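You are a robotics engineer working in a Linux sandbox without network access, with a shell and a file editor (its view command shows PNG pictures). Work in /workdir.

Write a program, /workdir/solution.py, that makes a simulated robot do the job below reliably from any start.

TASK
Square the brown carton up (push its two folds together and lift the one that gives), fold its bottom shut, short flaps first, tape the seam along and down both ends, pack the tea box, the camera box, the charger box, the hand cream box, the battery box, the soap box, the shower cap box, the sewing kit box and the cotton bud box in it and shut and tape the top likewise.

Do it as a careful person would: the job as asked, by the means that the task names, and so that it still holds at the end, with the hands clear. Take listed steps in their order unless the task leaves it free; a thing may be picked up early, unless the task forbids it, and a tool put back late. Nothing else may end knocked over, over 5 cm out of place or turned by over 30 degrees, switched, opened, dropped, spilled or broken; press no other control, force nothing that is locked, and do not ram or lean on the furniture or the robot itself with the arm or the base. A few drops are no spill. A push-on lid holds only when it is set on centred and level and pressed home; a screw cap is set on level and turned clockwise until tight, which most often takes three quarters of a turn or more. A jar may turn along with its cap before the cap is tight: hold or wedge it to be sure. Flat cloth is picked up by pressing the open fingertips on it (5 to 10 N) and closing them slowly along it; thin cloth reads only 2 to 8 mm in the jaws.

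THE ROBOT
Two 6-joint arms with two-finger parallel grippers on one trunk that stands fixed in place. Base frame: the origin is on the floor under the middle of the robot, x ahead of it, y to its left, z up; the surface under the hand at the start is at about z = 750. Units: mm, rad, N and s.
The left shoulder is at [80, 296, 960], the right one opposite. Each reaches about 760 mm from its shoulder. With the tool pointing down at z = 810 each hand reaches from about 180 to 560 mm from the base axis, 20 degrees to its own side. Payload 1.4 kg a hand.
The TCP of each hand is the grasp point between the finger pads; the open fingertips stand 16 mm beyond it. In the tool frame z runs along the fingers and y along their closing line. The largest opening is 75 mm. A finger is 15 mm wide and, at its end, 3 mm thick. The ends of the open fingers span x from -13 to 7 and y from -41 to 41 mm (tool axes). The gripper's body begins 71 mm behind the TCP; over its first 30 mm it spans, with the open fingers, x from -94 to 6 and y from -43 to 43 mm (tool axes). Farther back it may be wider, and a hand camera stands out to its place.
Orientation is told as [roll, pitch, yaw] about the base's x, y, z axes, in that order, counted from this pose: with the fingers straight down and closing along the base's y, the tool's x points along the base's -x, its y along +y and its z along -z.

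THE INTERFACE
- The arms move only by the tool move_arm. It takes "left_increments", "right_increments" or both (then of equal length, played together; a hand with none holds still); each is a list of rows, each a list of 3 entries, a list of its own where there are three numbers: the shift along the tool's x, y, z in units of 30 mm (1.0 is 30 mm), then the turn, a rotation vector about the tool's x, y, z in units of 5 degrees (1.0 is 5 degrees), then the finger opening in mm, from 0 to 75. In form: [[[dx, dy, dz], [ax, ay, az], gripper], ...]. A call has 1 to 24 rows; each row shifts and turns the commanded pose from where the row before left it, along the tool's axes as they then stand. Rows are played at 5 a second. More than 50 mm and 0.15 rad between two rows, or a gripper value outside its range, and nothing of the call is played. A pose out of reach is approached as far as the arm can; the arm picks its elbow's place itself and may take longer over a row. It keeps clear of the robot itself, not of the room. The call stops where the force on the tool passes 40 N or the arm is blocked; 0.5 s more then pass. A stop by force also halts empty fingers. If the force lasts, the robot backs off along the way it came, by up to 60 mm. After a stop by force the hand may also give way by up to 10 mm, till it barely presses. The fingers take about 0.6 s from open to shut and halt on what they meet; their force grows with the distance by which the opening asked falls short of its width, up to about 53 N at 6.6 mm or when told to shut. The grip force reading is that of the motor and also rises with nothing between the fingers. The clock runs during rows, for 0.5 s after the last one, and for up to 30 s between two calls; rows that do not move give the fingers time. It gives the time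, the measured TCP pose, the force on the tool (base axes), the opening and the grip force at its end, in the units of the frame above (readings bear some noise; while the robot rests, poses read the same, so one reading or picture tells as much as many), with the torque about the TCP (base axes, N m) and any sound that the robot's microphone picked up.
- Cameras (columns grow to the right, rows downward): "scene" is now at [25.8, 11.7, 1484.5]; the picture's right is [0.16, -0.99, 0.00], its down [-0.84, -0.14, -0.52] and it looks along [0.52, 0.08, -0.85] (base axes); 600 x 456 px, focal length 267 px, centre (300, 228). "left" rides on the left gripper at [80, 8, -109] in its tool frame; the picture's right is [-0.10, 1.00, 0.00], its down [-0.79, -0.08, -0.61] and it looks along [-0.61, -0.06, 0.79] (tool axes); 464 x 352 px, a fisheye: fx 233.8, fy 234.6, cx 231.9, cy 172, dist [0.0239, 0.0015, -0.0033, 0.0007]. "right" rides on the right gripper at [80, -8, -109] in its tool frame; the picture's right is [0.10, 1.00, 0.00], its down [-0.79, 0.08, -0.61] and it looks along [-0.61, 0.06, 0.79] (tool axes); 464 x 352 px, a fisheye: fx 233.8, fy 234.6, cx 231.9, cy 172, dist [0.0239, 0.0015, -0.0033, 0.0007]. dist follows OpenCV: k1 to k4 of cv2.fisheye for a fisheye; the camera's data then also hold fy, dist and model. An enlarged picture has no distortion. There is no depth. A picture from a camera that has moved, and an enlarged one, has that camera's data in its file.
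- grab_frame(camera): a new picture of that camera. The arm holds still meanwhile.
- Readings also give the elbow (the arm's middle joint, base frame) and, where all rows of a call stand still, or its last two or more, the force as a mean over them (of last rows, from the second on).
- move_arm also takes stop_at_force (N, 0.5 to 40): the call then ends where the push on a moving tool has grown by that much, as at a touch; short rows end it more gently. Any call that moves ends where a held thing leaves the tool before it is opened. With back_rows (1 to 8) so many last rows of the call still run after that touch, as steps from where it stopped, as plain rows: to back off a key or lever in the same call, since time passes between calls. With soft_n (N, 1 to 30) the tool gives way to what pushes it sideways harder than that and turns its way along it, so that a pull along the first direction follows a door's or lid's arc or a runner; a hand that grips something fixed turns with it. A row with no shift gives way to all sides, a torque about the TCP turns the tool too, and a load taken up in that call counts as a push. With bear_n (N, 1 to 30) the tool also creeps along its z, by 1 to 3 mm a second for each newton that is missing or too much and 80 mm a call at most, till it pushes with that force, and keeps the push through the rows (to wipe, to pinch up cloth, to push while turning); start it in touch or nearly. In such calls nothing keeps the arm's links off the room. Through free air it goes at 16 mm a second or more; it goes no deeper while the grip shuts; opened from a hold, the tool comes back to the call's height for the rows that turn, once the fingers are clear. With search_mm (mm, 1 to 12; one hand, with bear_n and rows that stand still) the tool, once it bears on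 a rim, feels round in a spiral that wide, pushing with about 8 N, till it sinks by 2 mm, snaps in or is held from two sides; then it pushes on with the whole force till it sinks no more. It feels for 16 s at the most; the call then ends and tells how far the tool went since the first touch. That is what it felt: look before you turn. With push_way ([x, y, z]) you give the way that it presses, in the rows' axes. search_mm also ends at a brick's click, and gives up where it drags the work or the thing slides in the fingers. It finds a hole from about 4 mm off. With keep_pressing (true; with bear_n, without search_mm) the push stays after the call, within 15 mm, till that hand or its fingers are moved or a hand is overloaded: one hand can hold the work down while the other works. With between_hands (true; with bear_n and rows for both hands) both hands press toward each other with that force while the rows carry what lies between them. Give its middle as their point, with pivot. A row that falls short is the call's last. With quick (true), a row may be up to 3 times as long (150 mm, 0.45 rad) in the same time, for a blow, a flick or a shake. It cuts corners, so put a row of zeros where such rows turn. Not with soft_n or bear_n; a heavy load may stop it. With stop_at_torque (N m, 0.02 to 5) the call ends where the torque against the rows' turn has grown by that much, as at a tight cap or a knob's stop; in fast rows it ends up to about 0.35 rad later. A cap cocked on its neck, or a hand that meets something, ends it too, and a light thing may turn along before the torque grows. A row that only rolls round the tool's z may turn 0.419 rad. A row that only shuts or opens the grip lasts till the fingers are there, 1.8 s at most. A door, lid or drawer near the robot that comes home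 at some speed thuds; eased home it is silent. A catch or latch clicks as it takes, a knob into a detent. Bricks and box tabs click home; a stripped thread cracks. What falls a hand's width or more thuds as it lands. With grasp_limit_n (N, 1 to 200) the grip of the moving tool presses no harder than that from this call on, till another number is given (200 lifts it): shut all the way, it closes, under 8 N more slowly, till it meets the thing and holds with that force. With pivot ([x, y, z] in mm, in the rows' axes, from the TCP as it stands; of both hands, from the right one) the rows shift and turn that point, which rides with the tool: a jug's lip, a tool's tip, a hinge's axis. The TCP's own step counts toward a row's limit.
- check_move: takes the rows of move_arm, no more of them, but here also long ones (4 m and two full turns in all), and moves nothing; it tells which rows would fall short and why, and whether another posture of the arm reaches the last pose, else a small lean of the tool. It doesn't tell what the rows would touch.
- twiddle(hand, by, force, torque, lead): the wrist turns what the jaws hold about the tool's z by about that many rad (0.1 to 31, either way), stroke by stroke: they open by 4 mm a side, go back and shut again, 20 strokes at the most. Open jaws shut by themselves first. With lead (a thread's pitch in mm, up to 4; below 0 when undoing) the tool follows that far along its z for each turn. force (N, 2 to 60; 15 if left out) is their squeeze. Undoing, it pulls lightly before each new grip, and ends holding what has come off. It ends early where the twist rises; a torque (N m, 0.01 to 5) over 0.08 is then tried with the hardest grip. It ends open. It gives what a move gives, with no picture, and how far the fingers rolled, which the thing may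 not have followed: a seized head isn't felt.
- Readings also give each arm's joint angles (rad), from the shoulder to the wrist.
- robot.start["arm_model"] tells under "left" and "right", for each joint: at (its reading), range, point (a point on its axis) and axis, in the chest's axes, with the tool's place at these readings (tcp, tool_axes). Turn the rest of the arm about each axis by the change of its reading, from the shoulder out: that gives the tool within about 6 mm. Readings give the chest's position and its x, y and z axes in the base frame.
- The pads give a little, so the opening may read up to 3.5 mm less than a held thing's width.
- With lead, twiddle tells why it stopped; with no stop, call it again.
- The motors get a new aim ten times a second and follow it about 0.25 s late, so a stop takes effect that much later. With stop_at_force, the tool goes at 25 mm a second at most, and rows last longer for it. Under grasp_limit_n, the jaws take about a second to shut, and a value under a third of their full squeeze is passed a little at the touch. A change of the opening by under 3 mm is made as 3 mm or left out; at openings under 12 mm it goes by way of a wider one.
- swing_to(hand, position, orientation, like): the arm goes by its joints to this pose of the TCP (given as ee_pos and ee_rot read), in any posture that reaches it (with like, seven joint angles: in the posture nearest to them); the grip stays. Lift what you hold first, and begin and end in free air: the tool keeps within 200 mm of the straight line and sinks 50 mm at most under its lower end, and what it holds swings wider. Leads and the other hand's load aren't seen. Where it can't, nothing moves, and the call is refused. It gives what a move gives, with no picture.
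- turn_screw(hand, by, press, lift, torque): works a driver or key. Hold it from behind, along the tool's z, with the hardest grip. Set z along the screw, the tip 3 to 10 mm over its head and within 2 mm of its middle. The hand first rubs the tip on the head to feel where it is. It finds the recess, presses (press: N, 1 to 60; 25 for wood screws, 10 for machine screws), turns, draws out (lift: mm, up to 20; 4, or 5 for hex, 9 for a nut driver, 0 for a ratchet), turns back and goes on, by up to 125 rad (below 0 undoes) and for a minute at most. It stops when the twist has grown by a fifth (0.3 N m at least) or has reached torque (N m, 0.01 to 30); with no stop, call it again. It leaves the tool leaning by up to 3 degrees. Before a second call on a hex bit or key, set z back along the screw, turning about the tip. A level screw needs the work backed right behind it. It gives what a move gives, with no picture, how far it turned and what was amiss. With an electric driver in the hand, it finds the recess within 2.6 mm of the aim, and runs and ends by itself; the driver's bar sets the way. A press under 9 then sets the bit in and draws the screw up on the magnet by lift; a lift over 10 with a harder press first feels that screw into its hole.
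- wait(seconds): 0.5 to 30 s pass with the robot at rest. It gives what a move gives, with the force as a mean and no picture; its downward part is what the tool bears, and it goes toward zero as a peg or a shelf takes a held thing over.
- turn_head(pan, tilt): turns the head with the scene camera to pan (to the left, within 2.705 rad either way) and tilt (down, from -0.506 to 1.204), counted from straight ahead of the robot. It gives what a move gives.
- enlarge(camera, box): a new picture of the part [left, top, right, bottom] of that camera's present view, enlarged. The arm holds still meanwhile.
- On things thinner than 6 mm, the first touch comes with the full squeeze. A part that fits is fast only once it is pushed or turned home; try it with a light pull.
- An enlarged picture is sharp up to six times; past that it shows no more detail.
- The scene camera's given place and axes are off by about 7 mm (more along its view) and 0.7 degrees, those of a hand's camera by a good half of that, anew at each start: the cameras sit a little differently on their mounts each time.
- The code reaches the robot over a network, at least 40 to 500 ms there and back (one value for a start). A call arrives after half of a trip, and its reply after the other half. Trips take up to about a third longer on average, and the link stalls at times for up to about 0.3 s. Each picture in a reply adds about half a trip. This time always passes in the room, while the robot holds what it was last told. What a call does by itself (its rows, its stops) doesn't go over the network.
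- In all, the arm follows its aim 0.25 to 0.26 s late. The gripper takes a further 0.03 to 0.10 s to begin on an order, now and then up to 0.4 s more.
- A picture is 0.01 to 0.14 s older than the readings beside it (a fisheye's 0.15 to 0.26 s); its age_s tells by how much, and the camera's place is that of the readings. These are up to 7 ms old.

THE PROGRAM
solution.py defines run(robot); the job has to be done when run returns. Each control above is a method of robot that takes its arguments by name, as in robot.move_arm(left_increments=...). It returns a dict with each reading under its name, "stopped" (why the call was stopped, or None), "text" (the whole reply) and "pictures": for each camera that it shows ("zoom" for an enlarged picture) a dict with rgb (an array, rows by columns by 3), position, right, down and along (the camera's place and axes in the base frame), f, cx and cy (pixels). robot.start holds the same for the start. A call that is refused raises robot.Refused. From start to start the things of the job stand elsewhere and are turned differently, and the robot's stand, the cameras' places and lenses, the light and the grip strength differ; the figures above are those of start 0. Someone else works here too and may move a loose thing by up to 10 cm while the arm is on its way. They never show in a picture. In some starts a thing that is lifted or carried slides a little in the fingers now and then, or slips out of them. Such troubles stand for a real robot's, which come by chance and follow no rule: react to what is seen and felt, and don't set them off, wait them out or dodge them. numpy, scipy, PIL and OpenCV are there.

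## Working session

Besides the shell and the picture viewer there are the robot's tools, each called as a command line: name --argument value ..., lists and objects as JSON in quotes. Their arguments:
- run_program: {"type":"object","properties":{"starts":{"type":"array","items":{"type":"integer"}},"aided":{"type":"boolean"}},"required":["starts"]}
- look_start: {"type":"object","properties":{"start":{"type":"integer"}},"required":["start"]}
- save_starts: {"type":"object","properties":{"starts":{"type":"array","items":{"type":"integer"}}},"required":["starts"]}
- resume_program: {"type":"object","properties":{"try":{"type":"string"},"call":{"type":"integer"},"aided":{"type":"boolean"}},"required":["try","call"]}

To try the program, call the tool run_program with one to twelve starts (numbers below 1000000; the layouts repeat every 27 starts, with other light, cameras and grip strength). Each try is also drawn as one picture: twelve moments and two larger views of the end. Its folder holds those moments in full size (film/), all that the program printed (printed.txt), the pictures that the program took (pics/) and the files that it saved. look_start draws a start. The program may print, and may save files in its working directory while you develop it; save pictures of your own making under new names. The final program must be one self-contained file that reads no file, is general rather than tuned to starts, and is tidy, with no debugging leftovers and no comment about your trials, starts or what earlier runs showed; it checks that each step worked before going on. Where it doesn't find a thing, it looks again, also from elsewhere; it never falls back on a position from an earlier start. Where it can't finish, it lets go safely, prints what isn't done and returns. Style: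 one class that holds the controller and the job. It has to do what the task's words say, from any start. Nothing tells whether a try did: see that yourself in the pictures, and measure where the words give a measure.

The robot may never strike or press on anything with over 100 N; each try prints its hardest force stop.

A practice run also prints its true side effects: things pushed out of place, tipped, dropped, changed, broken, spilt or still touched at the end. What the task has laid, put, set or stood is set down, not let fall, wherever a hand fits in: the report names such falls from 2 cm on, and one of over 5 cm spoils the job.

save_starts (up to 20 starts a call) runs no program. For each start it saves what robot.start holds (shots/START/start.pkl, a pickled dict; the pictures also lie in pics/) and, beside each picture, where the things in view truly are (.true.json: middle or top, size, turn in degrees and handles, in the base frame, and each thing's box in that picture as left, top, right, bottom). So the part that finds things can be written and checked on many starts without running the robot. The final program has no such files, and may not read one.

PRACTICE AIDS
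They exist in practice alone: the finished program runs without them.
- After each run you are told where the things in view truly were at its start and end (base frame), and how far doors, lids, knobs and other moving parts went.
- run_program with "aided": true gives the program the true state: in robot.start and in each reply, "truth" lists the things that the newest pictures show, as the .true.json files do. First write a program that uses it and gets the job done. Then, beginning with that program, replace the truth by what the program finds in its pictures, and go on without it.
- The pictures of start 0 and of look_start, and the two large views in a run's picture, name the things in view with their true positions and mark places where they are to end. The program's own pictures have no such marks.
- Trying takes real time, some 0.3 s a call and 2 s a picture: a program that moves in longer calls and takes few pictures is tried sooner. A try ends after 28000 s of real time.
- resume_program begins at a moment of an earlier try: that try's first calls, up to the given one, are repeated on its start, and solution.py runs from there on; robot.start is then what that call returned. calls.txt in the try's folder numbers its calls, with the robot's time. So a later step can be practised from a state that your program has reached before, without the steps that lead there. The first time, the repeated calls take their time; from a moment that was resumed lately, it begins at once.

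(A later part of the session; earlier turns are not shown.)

```bash
cd /workdir && cat src/b_motion.py src/c_look.py
```

```text
class Packer:
    """The controller and the job. A step that cannot be done raises RuntimeError."""

    def __init__(self, robot):
        self.robot = robot
        self.reading = robot.start
        self.sounds = []
        self.offset = {hand: np.zeros(6) for hand in HANDS}
        self.mount = {camera: np.zeros(6) for camera in (*HANDS, 'scene')}
        self.trim = {hand: np.zeros(6) for hand in HANDS}
        self.drift = {hand: np.zeros(6) for hand in HANDS}
        self.contact = {hand: TIP for hand in HANDS}
        self.load = {hand: (0.0, ZERO) for hand in HANDS}
        self.sent = {hand: self.read_pose(hand) for hand in HANDS}
        self.want = {hand: way(*self.pose(hand), min(75.0, self.opening(hand))) for hand in HANDS}

    # ---------------------------------------------------------------- readings

    def call(self, control, **arguments):
        reply = getattr(self.robot, control)(**arguments)
        if 'left_ee_pos' in reply:
            self.reading = reply
        self.sounds += [line for line in reply['text'].split('\n') if line.startswith('heard')]
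        return reply

    def read_pose(self, hand):
        R = Rotation.from_euler('xyz', self.reading[hand + '_ee_rot']).as_matrix() @ np.diag([-1.0, 1, -1])
        return vec(*self.reading[hand + '_ee_pos']), R

    def joints(self, hand):
        return inverse(hand, *self.read_pose(hand))[0] + self.offset[hand]

    def pose(self, hand):
        return forward(hand, self.joints(hand))

    def opening(self, hand):
        return self.reading[hand + '_opening']

    # ---------------------------------------------------------------- motion

    def filled(self, hand, path):
        ways = [self.want[hand]]
        for step in path if isinstance(path, list) else [path]:
            ways.append(tuple(old if new is None else new for old, new in zip(ways[-1], step)))
        return ways

    def move(self, step=30, by_joints=False, fragile=False, pressing=False, **paths):
        """Takes the hands through their waypoints together."""
        ways = {hand: self.filled(hand, path) for hand, path in paths.items()}
        rows = {hand: [] for hand in ways}
        for i in range(1, max(map(len, ways.values()))):
            legs = {hand: (w[min(i - 1, len(w) - 1)], w[min(i, len(w) - 1)]) for hand, w in ways.items()}
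            count = 1
            for hand, (a, b) in legs.items():
                p, R = forward(hand, self.leg(hand, a, b, 16, by_joints))
                angle = norm(rotvec(R[1:] @ R[:-1].transpose(0, 2, 1))).max()
                count = max(count, 16 * norm(np.diff(p, axis=0)).max() / step, 16 * angle / min(0.13, step / 130),
                            norm(b[3] - a[3]) / 4, 4 * (abs(b[2] - a[2]) > 2))
            count = int(np.ceil(count - 0.01))
            for hand, (a, b) in legs.items():
                q = self.leg(hand, a, b, count, by_joints)
                rows[hand] += [(q[k], b[2], a[3] + (b[3] - a[3]) * k / count) for k in range(1, count + 1)]
        self.play(rows, fragile, pressing)

    def swing(self, step=42, **paths):
        self.move(step, by_joints=True, **paths)

    @staticmethod
    def leg(hand, a, b, count, by_joints):
        share = np.linspace(0, 1, count + 1)[:, None]
        if by_joints:
            q, margin = inverse(hand, np.array([a[0], b[0]]), np.array([a[1], b[1]]))
            q = q[0] + share * (q[1] - q[0])
        else:
            R = a[1] @ Rotation.from_rotvec(share * rotvec(a[1].T @ b[1])).as_matrix()
            q, margin = inverse(hand, a[0] + share * (b[0] - a[0]), R)
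        if margin[1:].min() < min(margin[0], 0) - 0.06:
            raise RuntimeError(f'the {hand} hand cannot reach {np.round(b[0])}')
        return np.clip(q, LOW, HIGH)

    def aims(self, hand, rows):
        """The poses to command for rows of (joints, grip, force), allowing for softness and friction."""
        q = np.array([row[0] for row in rows])
        weight, centre = self.load[hand]
        extra = give(hand, q, np.array([row[2] for row in rows]), self.contact[hand])
        extra += give(hand, q, weight * Z, centre) + self.trim[hand] - self.offset[hand]
        last = inverse(hand, *self.want[hand][:2])[0]
        for i, now in enumerate(q):
            self.drift[hand] = np.clip(self.drift[hand] + (now - last) / 0.003, -1, 1)
            extra[i] += LAG * self.drift[hand]
            last = now
        return list(zip(*forward(hand, np.clip(q + extra, LOW + 0.003, HIGH - 0.003))))

    def play(self, rows, fragile, pressing):
        """Sends rows to the arms. A lost grip ends it only if fragile, a jolt only if not pressing."""
        total = len(next(iter(rows.values())))
        done = stops = 0
        while done < total:
            part = {hand: rows[hand][done:done + 20] for hand in rows}
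            aims = {hand: self.aims(hand, part[hand]) for hand in part}
            steps, source = self.increments(aims, part)
            for first in range(0, len(source), 24):
                reply = self.call('move_arm', **{hand + '_increments': steps[hand][first:first + 24] for hand in part})
                short = re.findall(r'(left|right) hand out of reach.*?row (\d+).*?short by ([\d.]+) mm', reply['text'])
                halt = re.search(r'row (\d+)', reply['stopped'] or '')
                row = int(halt[1]) if halt else int(short[0][1]) if short else 24
                last = source[min(first + row, len(source)) - 1]
                if short or reply['stopped']:
                    break
            for hand in part:
                q, grip, force = part[hand][last]
                self.want[hand] = (*forward(hand, q), grip, force)
                self.sent[hand] = aims[hand][last]
            done += last + 1
            if reply['stopped']:
                stops += 1
                self.sent = {hand: self.read_pose(hand) for hand in HANDS}
                harmless = not fragile if 'left the tool' in reply['stopped'] else pressing and 'force' in reply['stopped']
                if stops > 3 or not harmless:
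                    self.halt(reply['stopped'].split(';')[0])
                for hand in HANDS:
                    rows.setdefault(hand, [(inverse(hand, *self.want[hand][:2])[0], *self.want[hand][2:])] * total)
                done -= 1
            elif short:
                for hand, _, _ in short:
                    extra = inverse(hand, *self.sent[hand])[0] - part[hand][last][0]
                    self.sent[hand] = forward(hand, self.joints(hand) + extra)
                if max(float(gap) for _, _, gap in short) > 25:
                    self.halt('a hand could not get there')

    def halt(self, reason):
        for hand in HANDS:
            self.want[hand] = way(*self.pose(hand), self.want[hand][2])
        raise RuntimeError(reason)

    def increments(self, aims, rows):
        """Commanded poses as rows of move_arm, split where too long, and the pose that each row leads to."""
        steps, source, last = {hand: [] for hand in aims}, [], dict(self.sent)
        for i in range(len(next(iter(aims.values())))):
            gaps = {hand: (aims[hand][i][0] - last[hand][0], rotvec(last[hand][1].T @ aims[hand][i][1]))
                    for hand in aims}
            count = int(max(max(norm(shift) / 49, norm(twist) / 0.148) for shift, twist in gaps.values())) + 1
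            source += [i] * count
            for hand, (shift, twist) in gaps.items():
                for k in range(count):
                    R = last[hand][1] @ Rotation.from_rotvec(twist * k / count).as_matrix()
                    steps[hand].append([(R.T @ shift / count / 30).tolist(),
                                        (np.degrees(twist) / count / 5).tolist(), float(rows[hand][i][1])])
                last[hand] = aims[hand][i]
        return steps, source

    def settle(self, hand, tolerance=3.0):
        """Trims the command of a hand in free air until it reads where it is wanted."""
        for _ in range(3):
            p, R = self.pose(hand)
            if norm(p + R @ self.contact[hand] - self.want[hand][0] - self.want[hand][1] @ self.contact[hand]) < tolerance:
                return
            miss = inverse(hand, *self.want[hand][:2])[0] - self.joints(hand)
            self.trim[hand] = np.clip(self.trim[hand] + 0.9 * miss, -0.08, 0.08)
            self.move(**{hand: way()})

    def shifted(self, hand, shift, grip=None):
        return way(self.want[hand][0] + shift, None, grip)

    def withdrawn(self, hand, distance):
        p, R = self.want[hand][:2]
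        return loose_way(hand, p - distance * R[:, 2], R)

    def relax(self):
        """Takes the strain out of both arms: they are to stay where they are."""
        self.move(**{hand: way(*self.pose(hand)) for hand in HANDS})

    # ---------------------------------------------------------------- looking

    def view_of(self, camera, picture):
        """The picture with its camera's corrected pose, and the robot marked as hiding things."""
        view, mount = make_view(picture), self.mount[camera]
        if camera == 'scene':
            view = view._replace(position=view.position + view.axes @ mount[:3], axes=view.axes @ spin(mount[3:]))
        else:
            (read_p, read_R), (p, R) = self.read_pose(camera), self.pose(camera)
            view = view._replace(position=p + R @ (read_R.T @ (view.position - read_p) + mount[:3]),
                                 axes=R @ spin(mount[3:]) @ read_R.T @ view.axes)
        for hand in HANDS:
            p, R = self.pose(hand)
            finger, other, body, camera_part = hand_parts(self.opening(hand))
            for part in finger, other, grid((-97, 0), (-75, 75), (-62, -90)):
                hide(view, p + part @ R.T)
            if hand != camera:
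                ball = unit(grid(*[(-1, -0.4, 0.4, 1)] * 3)) * 55
                wrist, elbow = p - R @ vec(44, 0, 200), vec(*self.reading[hand + '_elbow'])
                for part in (p + body @ R.T, p + np.r_[camera_part, [(0, 0, -120)]] @ R.T,
                             np.r_[wrist + ball, elbow + ball], np.r_[elbow + ball, arm_base(hand) + ball]):
                    hide(view, part)
        return view

    def look(self, camera):
        return self.view_of(camera, self.call('grab_frame', camera=camera)['pictures'][camera])

    def zoom(self, centre, radius):
        """The head camera's enlarged view of a place."""
        whole = 2 * self.head.middle + 1
        half = whole / whole[0] * min(self.head.focal[0] * radius / norm(centre - self.head.position) * 1.35, whole[0] / 2)
        middle = np.clip(project(self.head, centre), half, whole - half)
        reply = self.call('enlarge', camera='scene', box=[int(edge) for edge in (*(middle - half), *(middle + half))])
        return self.view_of('scene', reply['pictures']['zoom'])

    def find_boxes(self, names, places):
        """Looks for boxes in the head camera's enlarged views of places; gives those that it finds."""
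        views = [self.zoom(vec(*place, TABLE), 270) for place in places]
        found = {}
        for name in names:
            box, score = max((find_box(view, name, self.table_tint, (240, 840, -460, 580)) for view in views),
                             key=lambda match: match[1])
            if score > 0.85:
                found[name] = box
        return found

    # ---------------------------------------------------------------- calibration

    def vantage(self, hand, pitch, roll):
        """The pose with that wrist from which the hand's camera sees most of the boxes near by."""
        p = grid(np.arange(340, 620, 30), SIDE[hand] * np.arange(-30, 330, 30), (915,))
        out = heading(bearing((p - arm_base(hand)).T))
        R = tool_axes(out * cos(pitch) - Z * sin(pitch), -out) @ turn(Z, roll * SIDE[hand])
        local = (np.array([box.centre for box in self.boxes.values()]) - p[:, None]) @ R - vec(80, 0, -109)
        tilt, aside = np.degrees(np.arctan2(-local[..., 0], local[..., 2])), np.abs(unit(local)[..., 1])
        worth = (tilt > 2) * (tilt < 45) * (aside < 0.65) * np.where(tilt > 28, 0.4, 1) * 300 / np.maximum(norm(local), 260)
        best = np.argmax(worth.sum(1) - 0.1 * self.awkwardness(hand, '', p, R, 75)[0])
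        return way(p[best], R[best], 75)

    def sightings(self, view):
        """Where the boxes in a hand camera's view are, as the camera's present pose has it."""
        def outline(box):
            return box.centre + EDGES[:, ::3].reshape(-1, 3) * box.half @ turn(Z, -box.yaw)

        def open_to_view(name, box):
            rays = outline(box) + np.linspace(0, 0.5, 12)[:, None, None] * (view.position - outline(box))
            free = np.min([gap(other, rays).min(0) for key, other in self.boxes.items() if key != name], 0) > 0
            return (free * sample(view.clear, project(view, outline(box)))).mean()

        def score(x, reach):
            Q = spin(x[:, :3])
            return sum(box_score(view, name, view.position + x[:, 3:] + Q @ (box.centre - view.position),
                                 Q @ turn(Z, box.yaw), reach) for name, box in near.items())

        near = {name: box for name, box in self.boxes.items()
                if norm(box.centre - view.position) < 480 and open_to_view(name, box) > 0.5}
        if len(near) < 2:
            return {}
        x = climb(score, np.zeros(6), (2.5, 2.5, 2.5, 8, 8, 6), 15, 240)[0]
        Q = spin(x[:3])
        given, view = view, view._replace(position=view.position - Q.T @ x[3:], axes=Q.T @ view.axes)
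        fits = {name: fit_box(view, name, box, (3, 3, 3, 3)) for name, box in near.items() if open_to_view(name, box) > 0.8}
        return {name: given.position + Q @ (box.centre - view.position) for name, (box, score) in fits.items() if score > 1}

    def survey(self, hand):
        """What the hand's camera sees of the boxes and of its own fingertips, in the tool frame."""
        seen, views = [], []
        for pitch, roll in (80, 0), (72, -85), (52, 0), (66, 70):
            self.swing(**{hand: self.vantage(hand, pitch, roll)})
            view, (p, R) = self.look(hand), self.pose(hand)
            views.append(view.sharp[..., 2])
            seen += [(self.joints(hand), name, (point - view.position) @ R) for name, point in self.sightings(view).items()]
        guesses = project(view, p + FINGERTIPS @ R.T)
        pixels = np.array([fingertip_pixel(np.max(views, 0), guess) for guess in guesses])
        tips = sight(view, pixels) @ view.axes.T @ R if norm(np.diff(pixels - guesses, axis=0)) < 9 else np.zeros((2, 3))
        return seen, tips, (view.position - p) @ R

    def calibrate(self, surveys):
        """Finds the errors of the joints' readings and of the three cameras' mounts."""
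        def boxes(error):
            eye, rays = self.head.position + self.head.axes @ error[:3], centres - self.head.position
            rays = rays @ self.head.axes @ spin(error[3:]).T @ self.head.axes.T
            return dict(zip(self.boxes, eye + rays * (centres[:, 2:] - eye[2]) / rays[:, 2:]))

        def residuals(x):
            places, parts = boxes(x[:6]), []
            for hand, error in zip(HANDS, x[6:].reshape(2, 12)):
                seen, tips, eye = surveys[hand]
                joints, names, rays = map(np.array, zip(*seen))
                p, R = forward(hand, joints + np.radians(error[:6]))
                eye, rays = eye + error[6:9], rays @ spin(error[9:]).T
                miss = np.einsum('nji,nj->ni', R, [places[name] for name in names] - p) - eye - rays
                miss -= 0.75 * unit(rays) * (miss * unit(rays)).sum(1, keepdims=True)
                parts += [miss * 250 / norm(rays)[:, None], 2 * np.cross(FINGERTIPS - eye, tips @ spin(error[9:]).T)]
            return np.concatenate(parts)

        centres = np.array([box.centre for box in self.boxes.values()])
        x = refine(residuals, vec(4, 4, 6, *[0.45] * 3, *[0.7, 0.8, 0.9, 1.6, 1.4, 1.8, 3, 3, 3, 0.3, 0.3, 0.3] * 2))
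        if np.median(norm(residuals(x))) > 4:
            raise RuntimeError('the cameras do not agree on where the boxes are')
        self.mount['scene'] = x[:6]
        self.boxes = {name: self.boxes[name]._replace(centre=centre) for name, centre in boxes(x[:6]).items()}
        for hand, error in zip(HANDS, x[6:].reshape(2, 12)):
            self.offset[hand], self.mount[hand] = np.radians(error[:6]), error[6:]
            self.want[hand] = way(*self.pose(hand), self.want[hand][2])
```

```bash
cd /workdir && cat src/d_job.py
```

```text
    # ---------------------------------------------------------------- the carton's frame

    def set_frame(self, origin, yaw):
        """u runs to the right along the carton, v away from the robot."""
        self.origin, self.yaw, self.u, self.v = origin, yaw, heading(yaw - 90), heading(yaw)

    def at(self, a, b, z):
        return self.origin + a * self.u + b * self.v + z * Z

    def both(self, make, *stages):
        """Paths for the two hands from make(hand, *stage)."""
        return {hand: [make(hand, *stage) for stage in stages] for hand in HANDS}

    def park(self, *hands):
        """Takes hands up and aside, out of the head camera's view of the work."""
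        paths = {}
        for hand in hands or HANDS:
            R = tool_axes(heading(SIDE[hand] * 10) * 0.3 - Z, -X)
            paths[hand] = way(vec(310, 340 * SIDE[hand], 1040), R)
        self.swing(**paths)

    # ---------------------------------------------------------------- the tape gun

    def shift_gun(self, grip, yaw, to_grip, to_yaw):
        """Lifts the lying gun by its handle and lays it down elsewhere."""
        R, to_R = (tool_axes(-Z, -heading(angle)) for angle in (yaw, to_yaw))
        self.swing(right=loose_way(RIGHT, grip + 90 * Z, R, 60))
        self.move(right=way(grip + 50 * Z, R))
        self.settle(RIGHT)
        self.move(15, right=[way(grip), way(grip=0)])
        self.load[RIGHT] = (5.0, vec(-54, 15, 0))
        self.move(15, right=[way(grip + 25 * Z), way(to_grip + 25 * Z, to_R), way(to_grip)])
        self.load[RIGHT] = (0.0, ZERO)
        self.move(right=[way(), way(grip=60), way(to_grip + 50 * Z), loose_way(RIGHT, to_grip + 110 * Z, to_R)])

    # ---------------------------------------------------------------- squaring

    def drag(self, spots, origin, yaw):
        """Slides the carton to another place under two fingertips, the left and the right one's at spots."""
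        paths = {}
        for hand, (a, b, z) in zip(HANDS, spots):
            track = [self.origin + share * (origin - self.origin) + z * Z
                     + turn(Z, self.yaw + share * (yaw - self.yaw)) @ vec(b, -a, 0) for share in (0, 0.33, 0.67, 1)]
            p, q = track[0], track[-1]
            R = within_reach(hand, [p + 60 * Z, q + 60 * Z], tool_axes(-Z, arm_base(hand) - p), (3, 1, 2), 0.12)
            pull = 3 * unit(q - p) - 6 * Z
            paths[hand] = [tip_way(p + 60 * Z, R, 0), tip_way(p + 10 * Z, R), tip_way(p, R, 0, -6 * Z),
                           *[tip_way(point, R, 0, pull) for point in track], tip_way(q, R, 0, -4 * Z),
                           tip_way(q, R), tip_way(q + 60 * Z, R)]
        self.swing(**{hand: path[0] for hand, path in paths.items()})
        self.move(**{hand: path[1] for hand, path in paths.items()})
        self.move(12, pressing=True, **{hand: path[2:] for hand, path in paths.items()})

    def at_fold(self, hand, a, z, force, lean):
        """The edge of the upper fingertip at a fold of the flat carton."""
        inward, grip = self.u * SIDE[hand], 0 if hand == LEFT else 10
        R = tool_axes(inward * sin(lean) - Z * cos(lean) + 0.35 * self.v, -self.v)
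        edge = TIP - Y * SIDE[hand] * (3 + grip / 2)
        return way(self.at(a, -10, z + (6 + grip) * sin(lean)) - R @ edge, R, grip, force)

    def square_up(self, left_lean=40, right_lean=37):
        """Pushes the folds together, lifts the right one and takes it well past upright."""
        u = self.u

        def left(a, z, force=ZERO, more=0):
            return self.at_fold(LEFT, a, z, force, left_lean + more)

        def right(a, z, force=ZERO, more=0):
            return self.at_fold(RIGHT, a, z, force, right_lean + more)

        def arc(angle, push):
            return right(120 + 170 * cos(angle), 170 * sin(angle) - 6, -push * (u * cos(angle) + Z * sin(angle)),
                         -angle / 10)

        self.swing(left=left(-140, 90), right=right(310, 90))
        self.move(left=left(-138, 25), right=right(308, 25))
        self.move(8, pressing=True, left=left(-132, 0, -8 * Z), right=right(304, 0, -2 * Z))
        self.move(8, pressing=True, right=right(278, 0, -5 * u - 2 * Z))
        self.show()
        self.origin = self.origin - 12 * u
        self.move(10, pressing=True, left=left(-120, 0, 11 * u - 8 * Z), right=right(290, 0, -14 * u - 2 * Z))
        self.show()
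        stages = ((14, 17), (30, 14), (55, 8), (80, 6), (98, 6))
        self.move(10, pressing=True, right=[arc(*stage) for stage in stages],
                  left=[left(-120, 0, max(push * cos(angle) - 3, 0) * u - 8 * Z, angle / 10) for angle, push in stages])
        self.move(left=[left(-140, 70, more=10), left(-280, 170)])
        self.move(10, right=[arc(115, 7), arc(135, 7), arc(120, 3), arc(105, 3), arc(90, 3), right(210, 215, more=-9)])

    # ---------------------------------------------------------------- turning the carton

    def on_short_flap(self, hand, edge, yaw, tilt, pitch, grip=None, back=0, lift=0, shear=90):
        """A pinch on the near short flap of the carton tilted up about its far edge on the table."""
        ahead, u = heading(yaw), heading(yaw - 90)
        along, across = ahead * cos(tilt) - Z * sin(tilt), ahead * sin(tilt) + Z * cos(tilt)
        flap = u * cos(shear) + across * sin(shear)
        fingers = along * cos(pitch) - flap * sin(pitch)
        p = edge + (3 + lift) * Z - SIDE[hand] * 121 * u + 92 * flap - (self.length - (19 if pitch > 0 else 30)) * along - back * fingers
        return way(p, tool_axes(fingers, -flap), grip)

    def stand_up(self, to_centre, to_yaw):
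        """Takes the lying carton by its near short flaps and stands it on its far end."""
        start, yaw, shear = self.at(0, self.length - 135, 0), self.yaw, self.shear
        end = to_centre - 86 * heading(to_yaw)
        half, half_yaw = 0.65 * start + 0.35 * end, min(to_yaw, to_yaw / 4)
        pinch = self.on_short_flap
        self.swing(left=pinch(LEFT, start + 120 * Z, yaw, 0, 40, 75, 45, 0, shear))
        self.move(left=[pinch(LEFT, start, yaw, 0, 20, 75, 46, 0, shear), pinch(LEFT, start, yaw, 0, 15, 75, 0, 0, shear),
                        way(grip=0)])
        self.note_('pinched')
        self.move(15, left=[pinch(LEFT, start, yaw, 10, 15, 0, 0, 0, 85), pinch(LEFT, (start + half) / 2, yaw, 30, 15),
                            pinch(LEFT, half, half_yaw, 50, 15)])
        self.note_('50')
        self.swing(right=pinch(RIGHT, half, half_yaw, 50, -35, 75, 100))
        self.move(right=[pinch(RIGHT, half, half_yaw, 50, -35), way(grip=0)])
        self.note_('right')
        self.move(left=[way(grip=24), pinch(LEFT, half, half_yaw, 50, -35), way(grip=0)])
        self.note_('regrasped')
        self.move(15, **self.both(pinch, (0.6 * half + 0.4 * end, max(half_yaw, to_yaw / 3) if to_yaw > 0 else to_yaw, 66, -35, 0, 0, 8),
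                                  (end + 15 * Y, min(to_yaw, to_yaw / 2), 84, -35, 0, 0, 8), (end, to_yaw, 93, -35, 0, 0, 8),
                                  (end, to_yaw, 90, -35, 0, 0, -3)))
        self.relax()
        self.set_frame(to_centre + (self.length - 87.5) * Z, to_yaw)

    def bent(self, hand, end, *folds):
        """The path that folds the upright short flap at one end, pinched by a hand, inward by these angles."""
        p, R = self.want[hand][:2]
        hinge = np.r_[p[:2], self.origin[2]]
        turns = [turn(self.v, fold * SIDE[end]) for fold in folds]
        return [way(hinge + Q @ (p - hinge), Q @ R) for Q in turns]

    def splay(self, to_centre, to_yaw):
        """Bends the short flaps, both still pinched, outward and draws the carton to the packing place."""
        self.move(15, **{hand: self.bent(hand, hand, -25, -50, -78, -42) for hand in HANDS})
        self.note_('splayed')
        self.move(left=[way(grip=30), self.withdrawn(LEFT, 70)])
        p, R = self.want[RIGHT][:2]
        Q = turn(Z, to_yaw - self.yaw)
        self.move(15, right=way(np.r_[to_centre[:2], self.origin[2]] + Q @ (p - self.origin), Q @ R))
        self.move(right=way(grip=30))
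        self.move(right=self.withdrawn(RIGHT, 70))

    # ---------------------------------------------------------------- folding

    def crease(self, end):
        self.move(15, right=self.bent(RIGHT, end, 15, 30, 52, 25))
        self.move(right=[way(grip=40), self.withdrawn(RIGHT, 75)])

    def crease_left(self):
        R = tool_axes(self.v * sin(35) - Z * cos(35), -self.v)
        p = self.at(-121, 6, 68)
        self.swing(right=loose_way(RIGHT, p + 65 * Z - 30 * self.v, R, 60))
        self.move(right=[way(p, R), way(grip=0)])
        self.crease(LEFT)

    def fingertip(self, hand, a, b, z, lean, grip=None, force=ZERO):
        """A fingertip over the carton, the hand leaning out over its own end."""
        inward = self.u * SIDE[hand]
        if hand == LEFT:
            return tip_way(self.at(a, b, z), tool_axes(inward * sin(lean) - Z * cos(lean), -Z), grip, force)
        R = tool_axes(inward * sin(lean) - Z * cos(lean) + 0.45 * self.v, -self.v)
        return tip_way(self.at(a, b, z), within_reach(hand, self.at(a, b, z), R), grip, force)

    def bar(self, a, z, lean=36):
        """The right hand with the slope of its fingers about level, to press the short flaps down."""
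        R = turn(self.u, 6) @ tool_axes(-self.u * sin(lean) - Z * cos(lean), -self.u)
        return tip_way(self.at(a, -24, z), within_reach(RIGHT, self.at(a, -24, z), R, (1, 3, 2), 0.04), 0)

    def fold_short_flaps(self):
        self.swing(right=self.bar(10, 125, 45))
        for stage in ((10, 90, 45), (-10, 50, 42), (-35, 0), (-38, -35)):
            self.move(15, right=self.bar(*stage))
            self.note_('right')
        self.move(right=[self.bar(-35, 40), self.bar(-35, 115), self.bar(-120, 115)])
        for stage in ((-115, 85, 34), (-90, 55, 30), (-56, 25, 27), (-52, -8)):
            self.move(15, right=self.bar(*stage))
            self.note_('left')

    def on_long_flap(self, side, fold, grip=None, back=0):
        """The left hand at the left end of the back (side 1) or front (-1) long flap."""
        flap, pitch = Z * cos(fold) - side * self.v * sin(fold), 6
        fingers = self.u * cos(pitch) - flap * sin(pitch)
        return way(self.at(-102, 84 * side, 4) + 60 * flap - back * fingers, tool_axes(fingers, -flap), grip)

    def fold_long_flaps(self):
        pinch, tip = self.on_long_flap, self.fingertip
        leave = [self.bar(-45, 70), self.bar(0, 130)]
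        self.see_standing()
        self.swing(left=pinch(1, 0, 60, 80))
        self.move(left=[pinch(1, 0), way(grip=0)])
        self.move(12, left=[pinch(1, fold) for fold in (15, 30, 43)])
        self.note_('back 43')
        self.move(right=leave)
        self.move(12, left=[pinch(1, 60), pinch(1, 74)])
        self.note_('back 76')
        self.swing(right=tip(RIGHT, 85, 14, 120, 25, 0))
        self.move(15, right=[tip(RIGHT, 70, 14, 60, 25), tip(RIGHT, 70, 14, 26, 25)])
        self.move(15, left=pinch(1, 78), right=tip(RIGHT, 70, 14, 18, 25, 0, -3 * Z))
        self.note_('R on')
        self.move(left=[way(grip=12), pinch(1, 78, back=70)])
        self.note_('released')
        self.move(12, right=tip(RIGHT, 70, 14, 7, 25, 0, -8 * Z))
        self.note_('back flat')
        self.move(left=[pinch(-1, 0, 60, 80), pinch(-1, 0), way(grip=0)])
        self.move(12, left=[pinch(-1, fold) for fold in (15, 30, 45, 60, 76)])
        self.note_('front')
        self.move(left=[way(grip=14), pinch(-1, 50, 50), pinch(-1, 50, back=75)])
        self.swing(left=self.straddle(-25, 120, a=-130))
        self.move(left=self.straddle(-30, 75))
        self.move(12, left=[self.straddle(-57 + 60 * sin(fold), 4 + 60 * cos(fold), (self.v * cos(fold) - Z * sin(fold)) * push)
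                            for fold, push in ((15, 0), (35, 0), (55, 1), (72, 2))] + [self.straddle(0, 7, -12 * Z)])
        self.move(right=[tip(RIGHT, 70, 14, 7, 25), tip(RIGHT, 75, 10, 50, 25), tip(RIGHT, 160, -40, 130, 25)])

    def straddle(self, b, z, force=ZERO, a=-75):
        """The left hand's open fingertips, one for each long flap."""
        R = tool_axes(self.u * sin(35) - Z * cos(35), -self.u)
        return tip_way(self.at(a, b, z), within_reach(LEFT, self.at(a, b, z), R, (2, 1, 2), 0.04), 52, force)

    # ---------------------------------------------------------------- taping

    def take_gun(self, grip, yaw):
        """Picks the lying gun up with the hand camera toward its nose."""
        R = tool_axes(-Z, heading(yaw))
        self.swing(right=loose_way(RIGHT, grip + 110 * Z, R, 60))
        self.move(right=way(grip + 50 * Z, R))
        self.settle(RIGHT)
        self.move(15, right=[way(grip), way(grip=0)])
        self.load[RIGHT], self.contact[RIGHT] = (5.0, vec(54, -15, 0)), ROLLER
        self.move(15, right=[way(grip + 50 * Z), loose_way(RIGHT, grip + 200 * Z, R)])

    def roller(self, a, z, lean, push=(0, 0), skew=0):
        """The gun nose down with its roller over the seam; push is along u and z."""
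        u = heading(self.yaw - 90 + skew)
        R = tool_axes(np.cross(Z, u), u * sin(lean) - Z * cos(lean))
        return way(self.at(a, 0, z) + self.aside - R @ ROLLER, R, 0, push[0] * self.u + push[1] * Z)

    def anchor(self, z, force=ZERO, back=0):
        """The left fingertips on the far left corner of the shut carton, out of the gun's way."""
        R = tool_axes(heading(-90) * sin(60) - Z * cos(60), -Z) @ turn(Z, -50)
        return tip_way(self.at(-78, 64, z) - back * R[:, 2], R, 0, force)

    def touch(self, normal, distance):
        """Corrects the roller's place by the face that it is pressed on."""
        p, R = self.pose(RIGHT)
        self.aside = self.aside + normal * ((p + R @ ROLLER - self.aside - self.origin) @ normal - distance)

    def tape(self):
        roller = self.roller
        self.aside = ZERO
        self.swing(right=roller(240, 60, 12))
        self.move(right=roller(165, 20, 12))
        self.settle(RIGHT)
        self.see_roller()
        self.move(15, right=[roller(160, -66, 12)])
        self.move(8, right=[roller(134, -66, 12), roller(134, -66, 12, (-4.5, 0))])
        self.note_('on wall')
        self.tape2()

    def tape2(self):
        roller = self.roller
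        self.touch(self.u, 134)
        self.move(8, right=[roller(134, -6, 12, (-4.5, 0.5)), roller(134, 14, 12), roller(130, 32, 12),
                            roller(112, 30, 12), roller(112, 19, 12), roller(112, 19, 12, (0, -7))])
        self.touch(Z, 19)
        self.note_('edge')
        self.troller()
        self.move(8, right=roller(30, 19, 12, (-0.5, -7)))
        self.note_('top')
        self.move(left=[self.straddle(0, 7), self.straddle(0, 50), self.straddle(30, 70, a=-200)])
        self.swing(left=self.anchor(50, back=40))
        self.move(left=self.anchor(25))
        self.move(12, left=[self.anchor(7), self.anchor(7, -17 * Z)])
        self.note_('anchored')
        self.move(8, right=[roller(-50, 19, 30, (-0.5, -7), 4), roller(-110, 19, 52, (-0.5, -7), 8)])
        self.note_('far edge')
        self.troller()
        self.move(8, right=[roller(-118, 19, 52, skew=8), roller(-144, 18, 52, skew=8), roller(-144, -8, 52, skew=8),
                            roller(-134, -8, 52, skew=8), roller(-134, -8, 52, (4.5, 0), 8)])
        self.touch(-self.u, 134)
        self.note_('round')
        self.move(8, right=roller(-134, -66, 52, (4.5, -0.5), 8))
        self.note_('down')
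        self.troller()
        self.move(8, right=[roller(-134, -66, 52, skew=8), roller(-155, -60, 52, skew=8)])
        self.move(left=[self.anchor(7), self.anchor(40, back=30)])
        self.park(LEFT)
        self.move(right=roller(-165, 70, 40, skew=8))

    def put_gun(self, grip, yaw):
        R = tool_axes(-Z, heading(yaw))
        self.swing(right=[self.roller(240, 80, 12), loose_way(RIGHT, grip + 200 * Z, R)])
        self.move(right=way(grip + 50 * Z, R))
        self.move(10, right=way(grip + 5 * Z))
        self.load[RIGHT], self.contact[RIGHT] = (0.0, ZERO), TIP
        self.move(10, right=[way(grip), way(), way(grip=60), way(grip + 50 * Z)])
        self.move(right=loose_way(RIGHT, grip + 130 * Z, R))

    def hook(self, hand, centre, yaw, pitch, gap=0, squeeze=0):
        """The pad of the outer one of the open fingers on an end wall, the inner finger beside a long wall."""
        inward, slant = heading(yaw - 90) * SIDE[hand], heading(yaw) * cos(pitch) - Z * sin(pitch)
        R = tool_axes(inward * sin(36) + slant * cos(36), np.cross(slant, heading(yaw - 90)))
        return way(centre - (124 + gap) * inward - R @ self.contact[hand], R, 75, squeeze * inward)

    def lay_down(self, to_centre, to_yaw):
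        """Takes the carton between both hands and lays it on its back, its open end toward the robot."""
        start, yaw = self.at(0, -57, -62), self.yaw
        end = to_centre - 15 * heading(to_yaw) + 145 * Z
        top = (start + end) / 2 + 92 * Z
        self.contact = {hand: TIP + 37.5 * SIDE[hand] * Y for hand in HANDS}
        self.swing(**{hand: loose_way(hand, *self.hook(hand, start + 110 * Z, yaw, 45, 60)[:3]) for hand in HANDS})
        self.move(**self.both(self.hook, (start + 30 * Z, yaw, 35, 70), (start, yaw, 27, 25)))
        self.note_('near')
        self.move(8, **self.both(self.hook, (start, yaw, 27), (start, yaw, 27, 0, 6)))
        self.note_('squeezed')
        for stage in ((start + 70 * Z, yaw, 35, 0, 6), (top, to_yaw, 62, 0, 6), (top, to_yaw, 92, 0, 6),
                      (end + 25 * Z - 20 * X, to_yaw, 94, 0, 6), (end - 5 * Z, to_yaw, 92, 0, 6)):
            self.move(10, **self.both(self.hook, stage))
            self.note_('turning')
        self.move(10, **self.both(self.hook, (end, to_yaw, 92), (end + 10 * Z, to_yaw, 85, 25), (end + 80 * Z, to_yaw, 70, 40)))
        self.contact = {hand: TIP for hand in HANDS}
```

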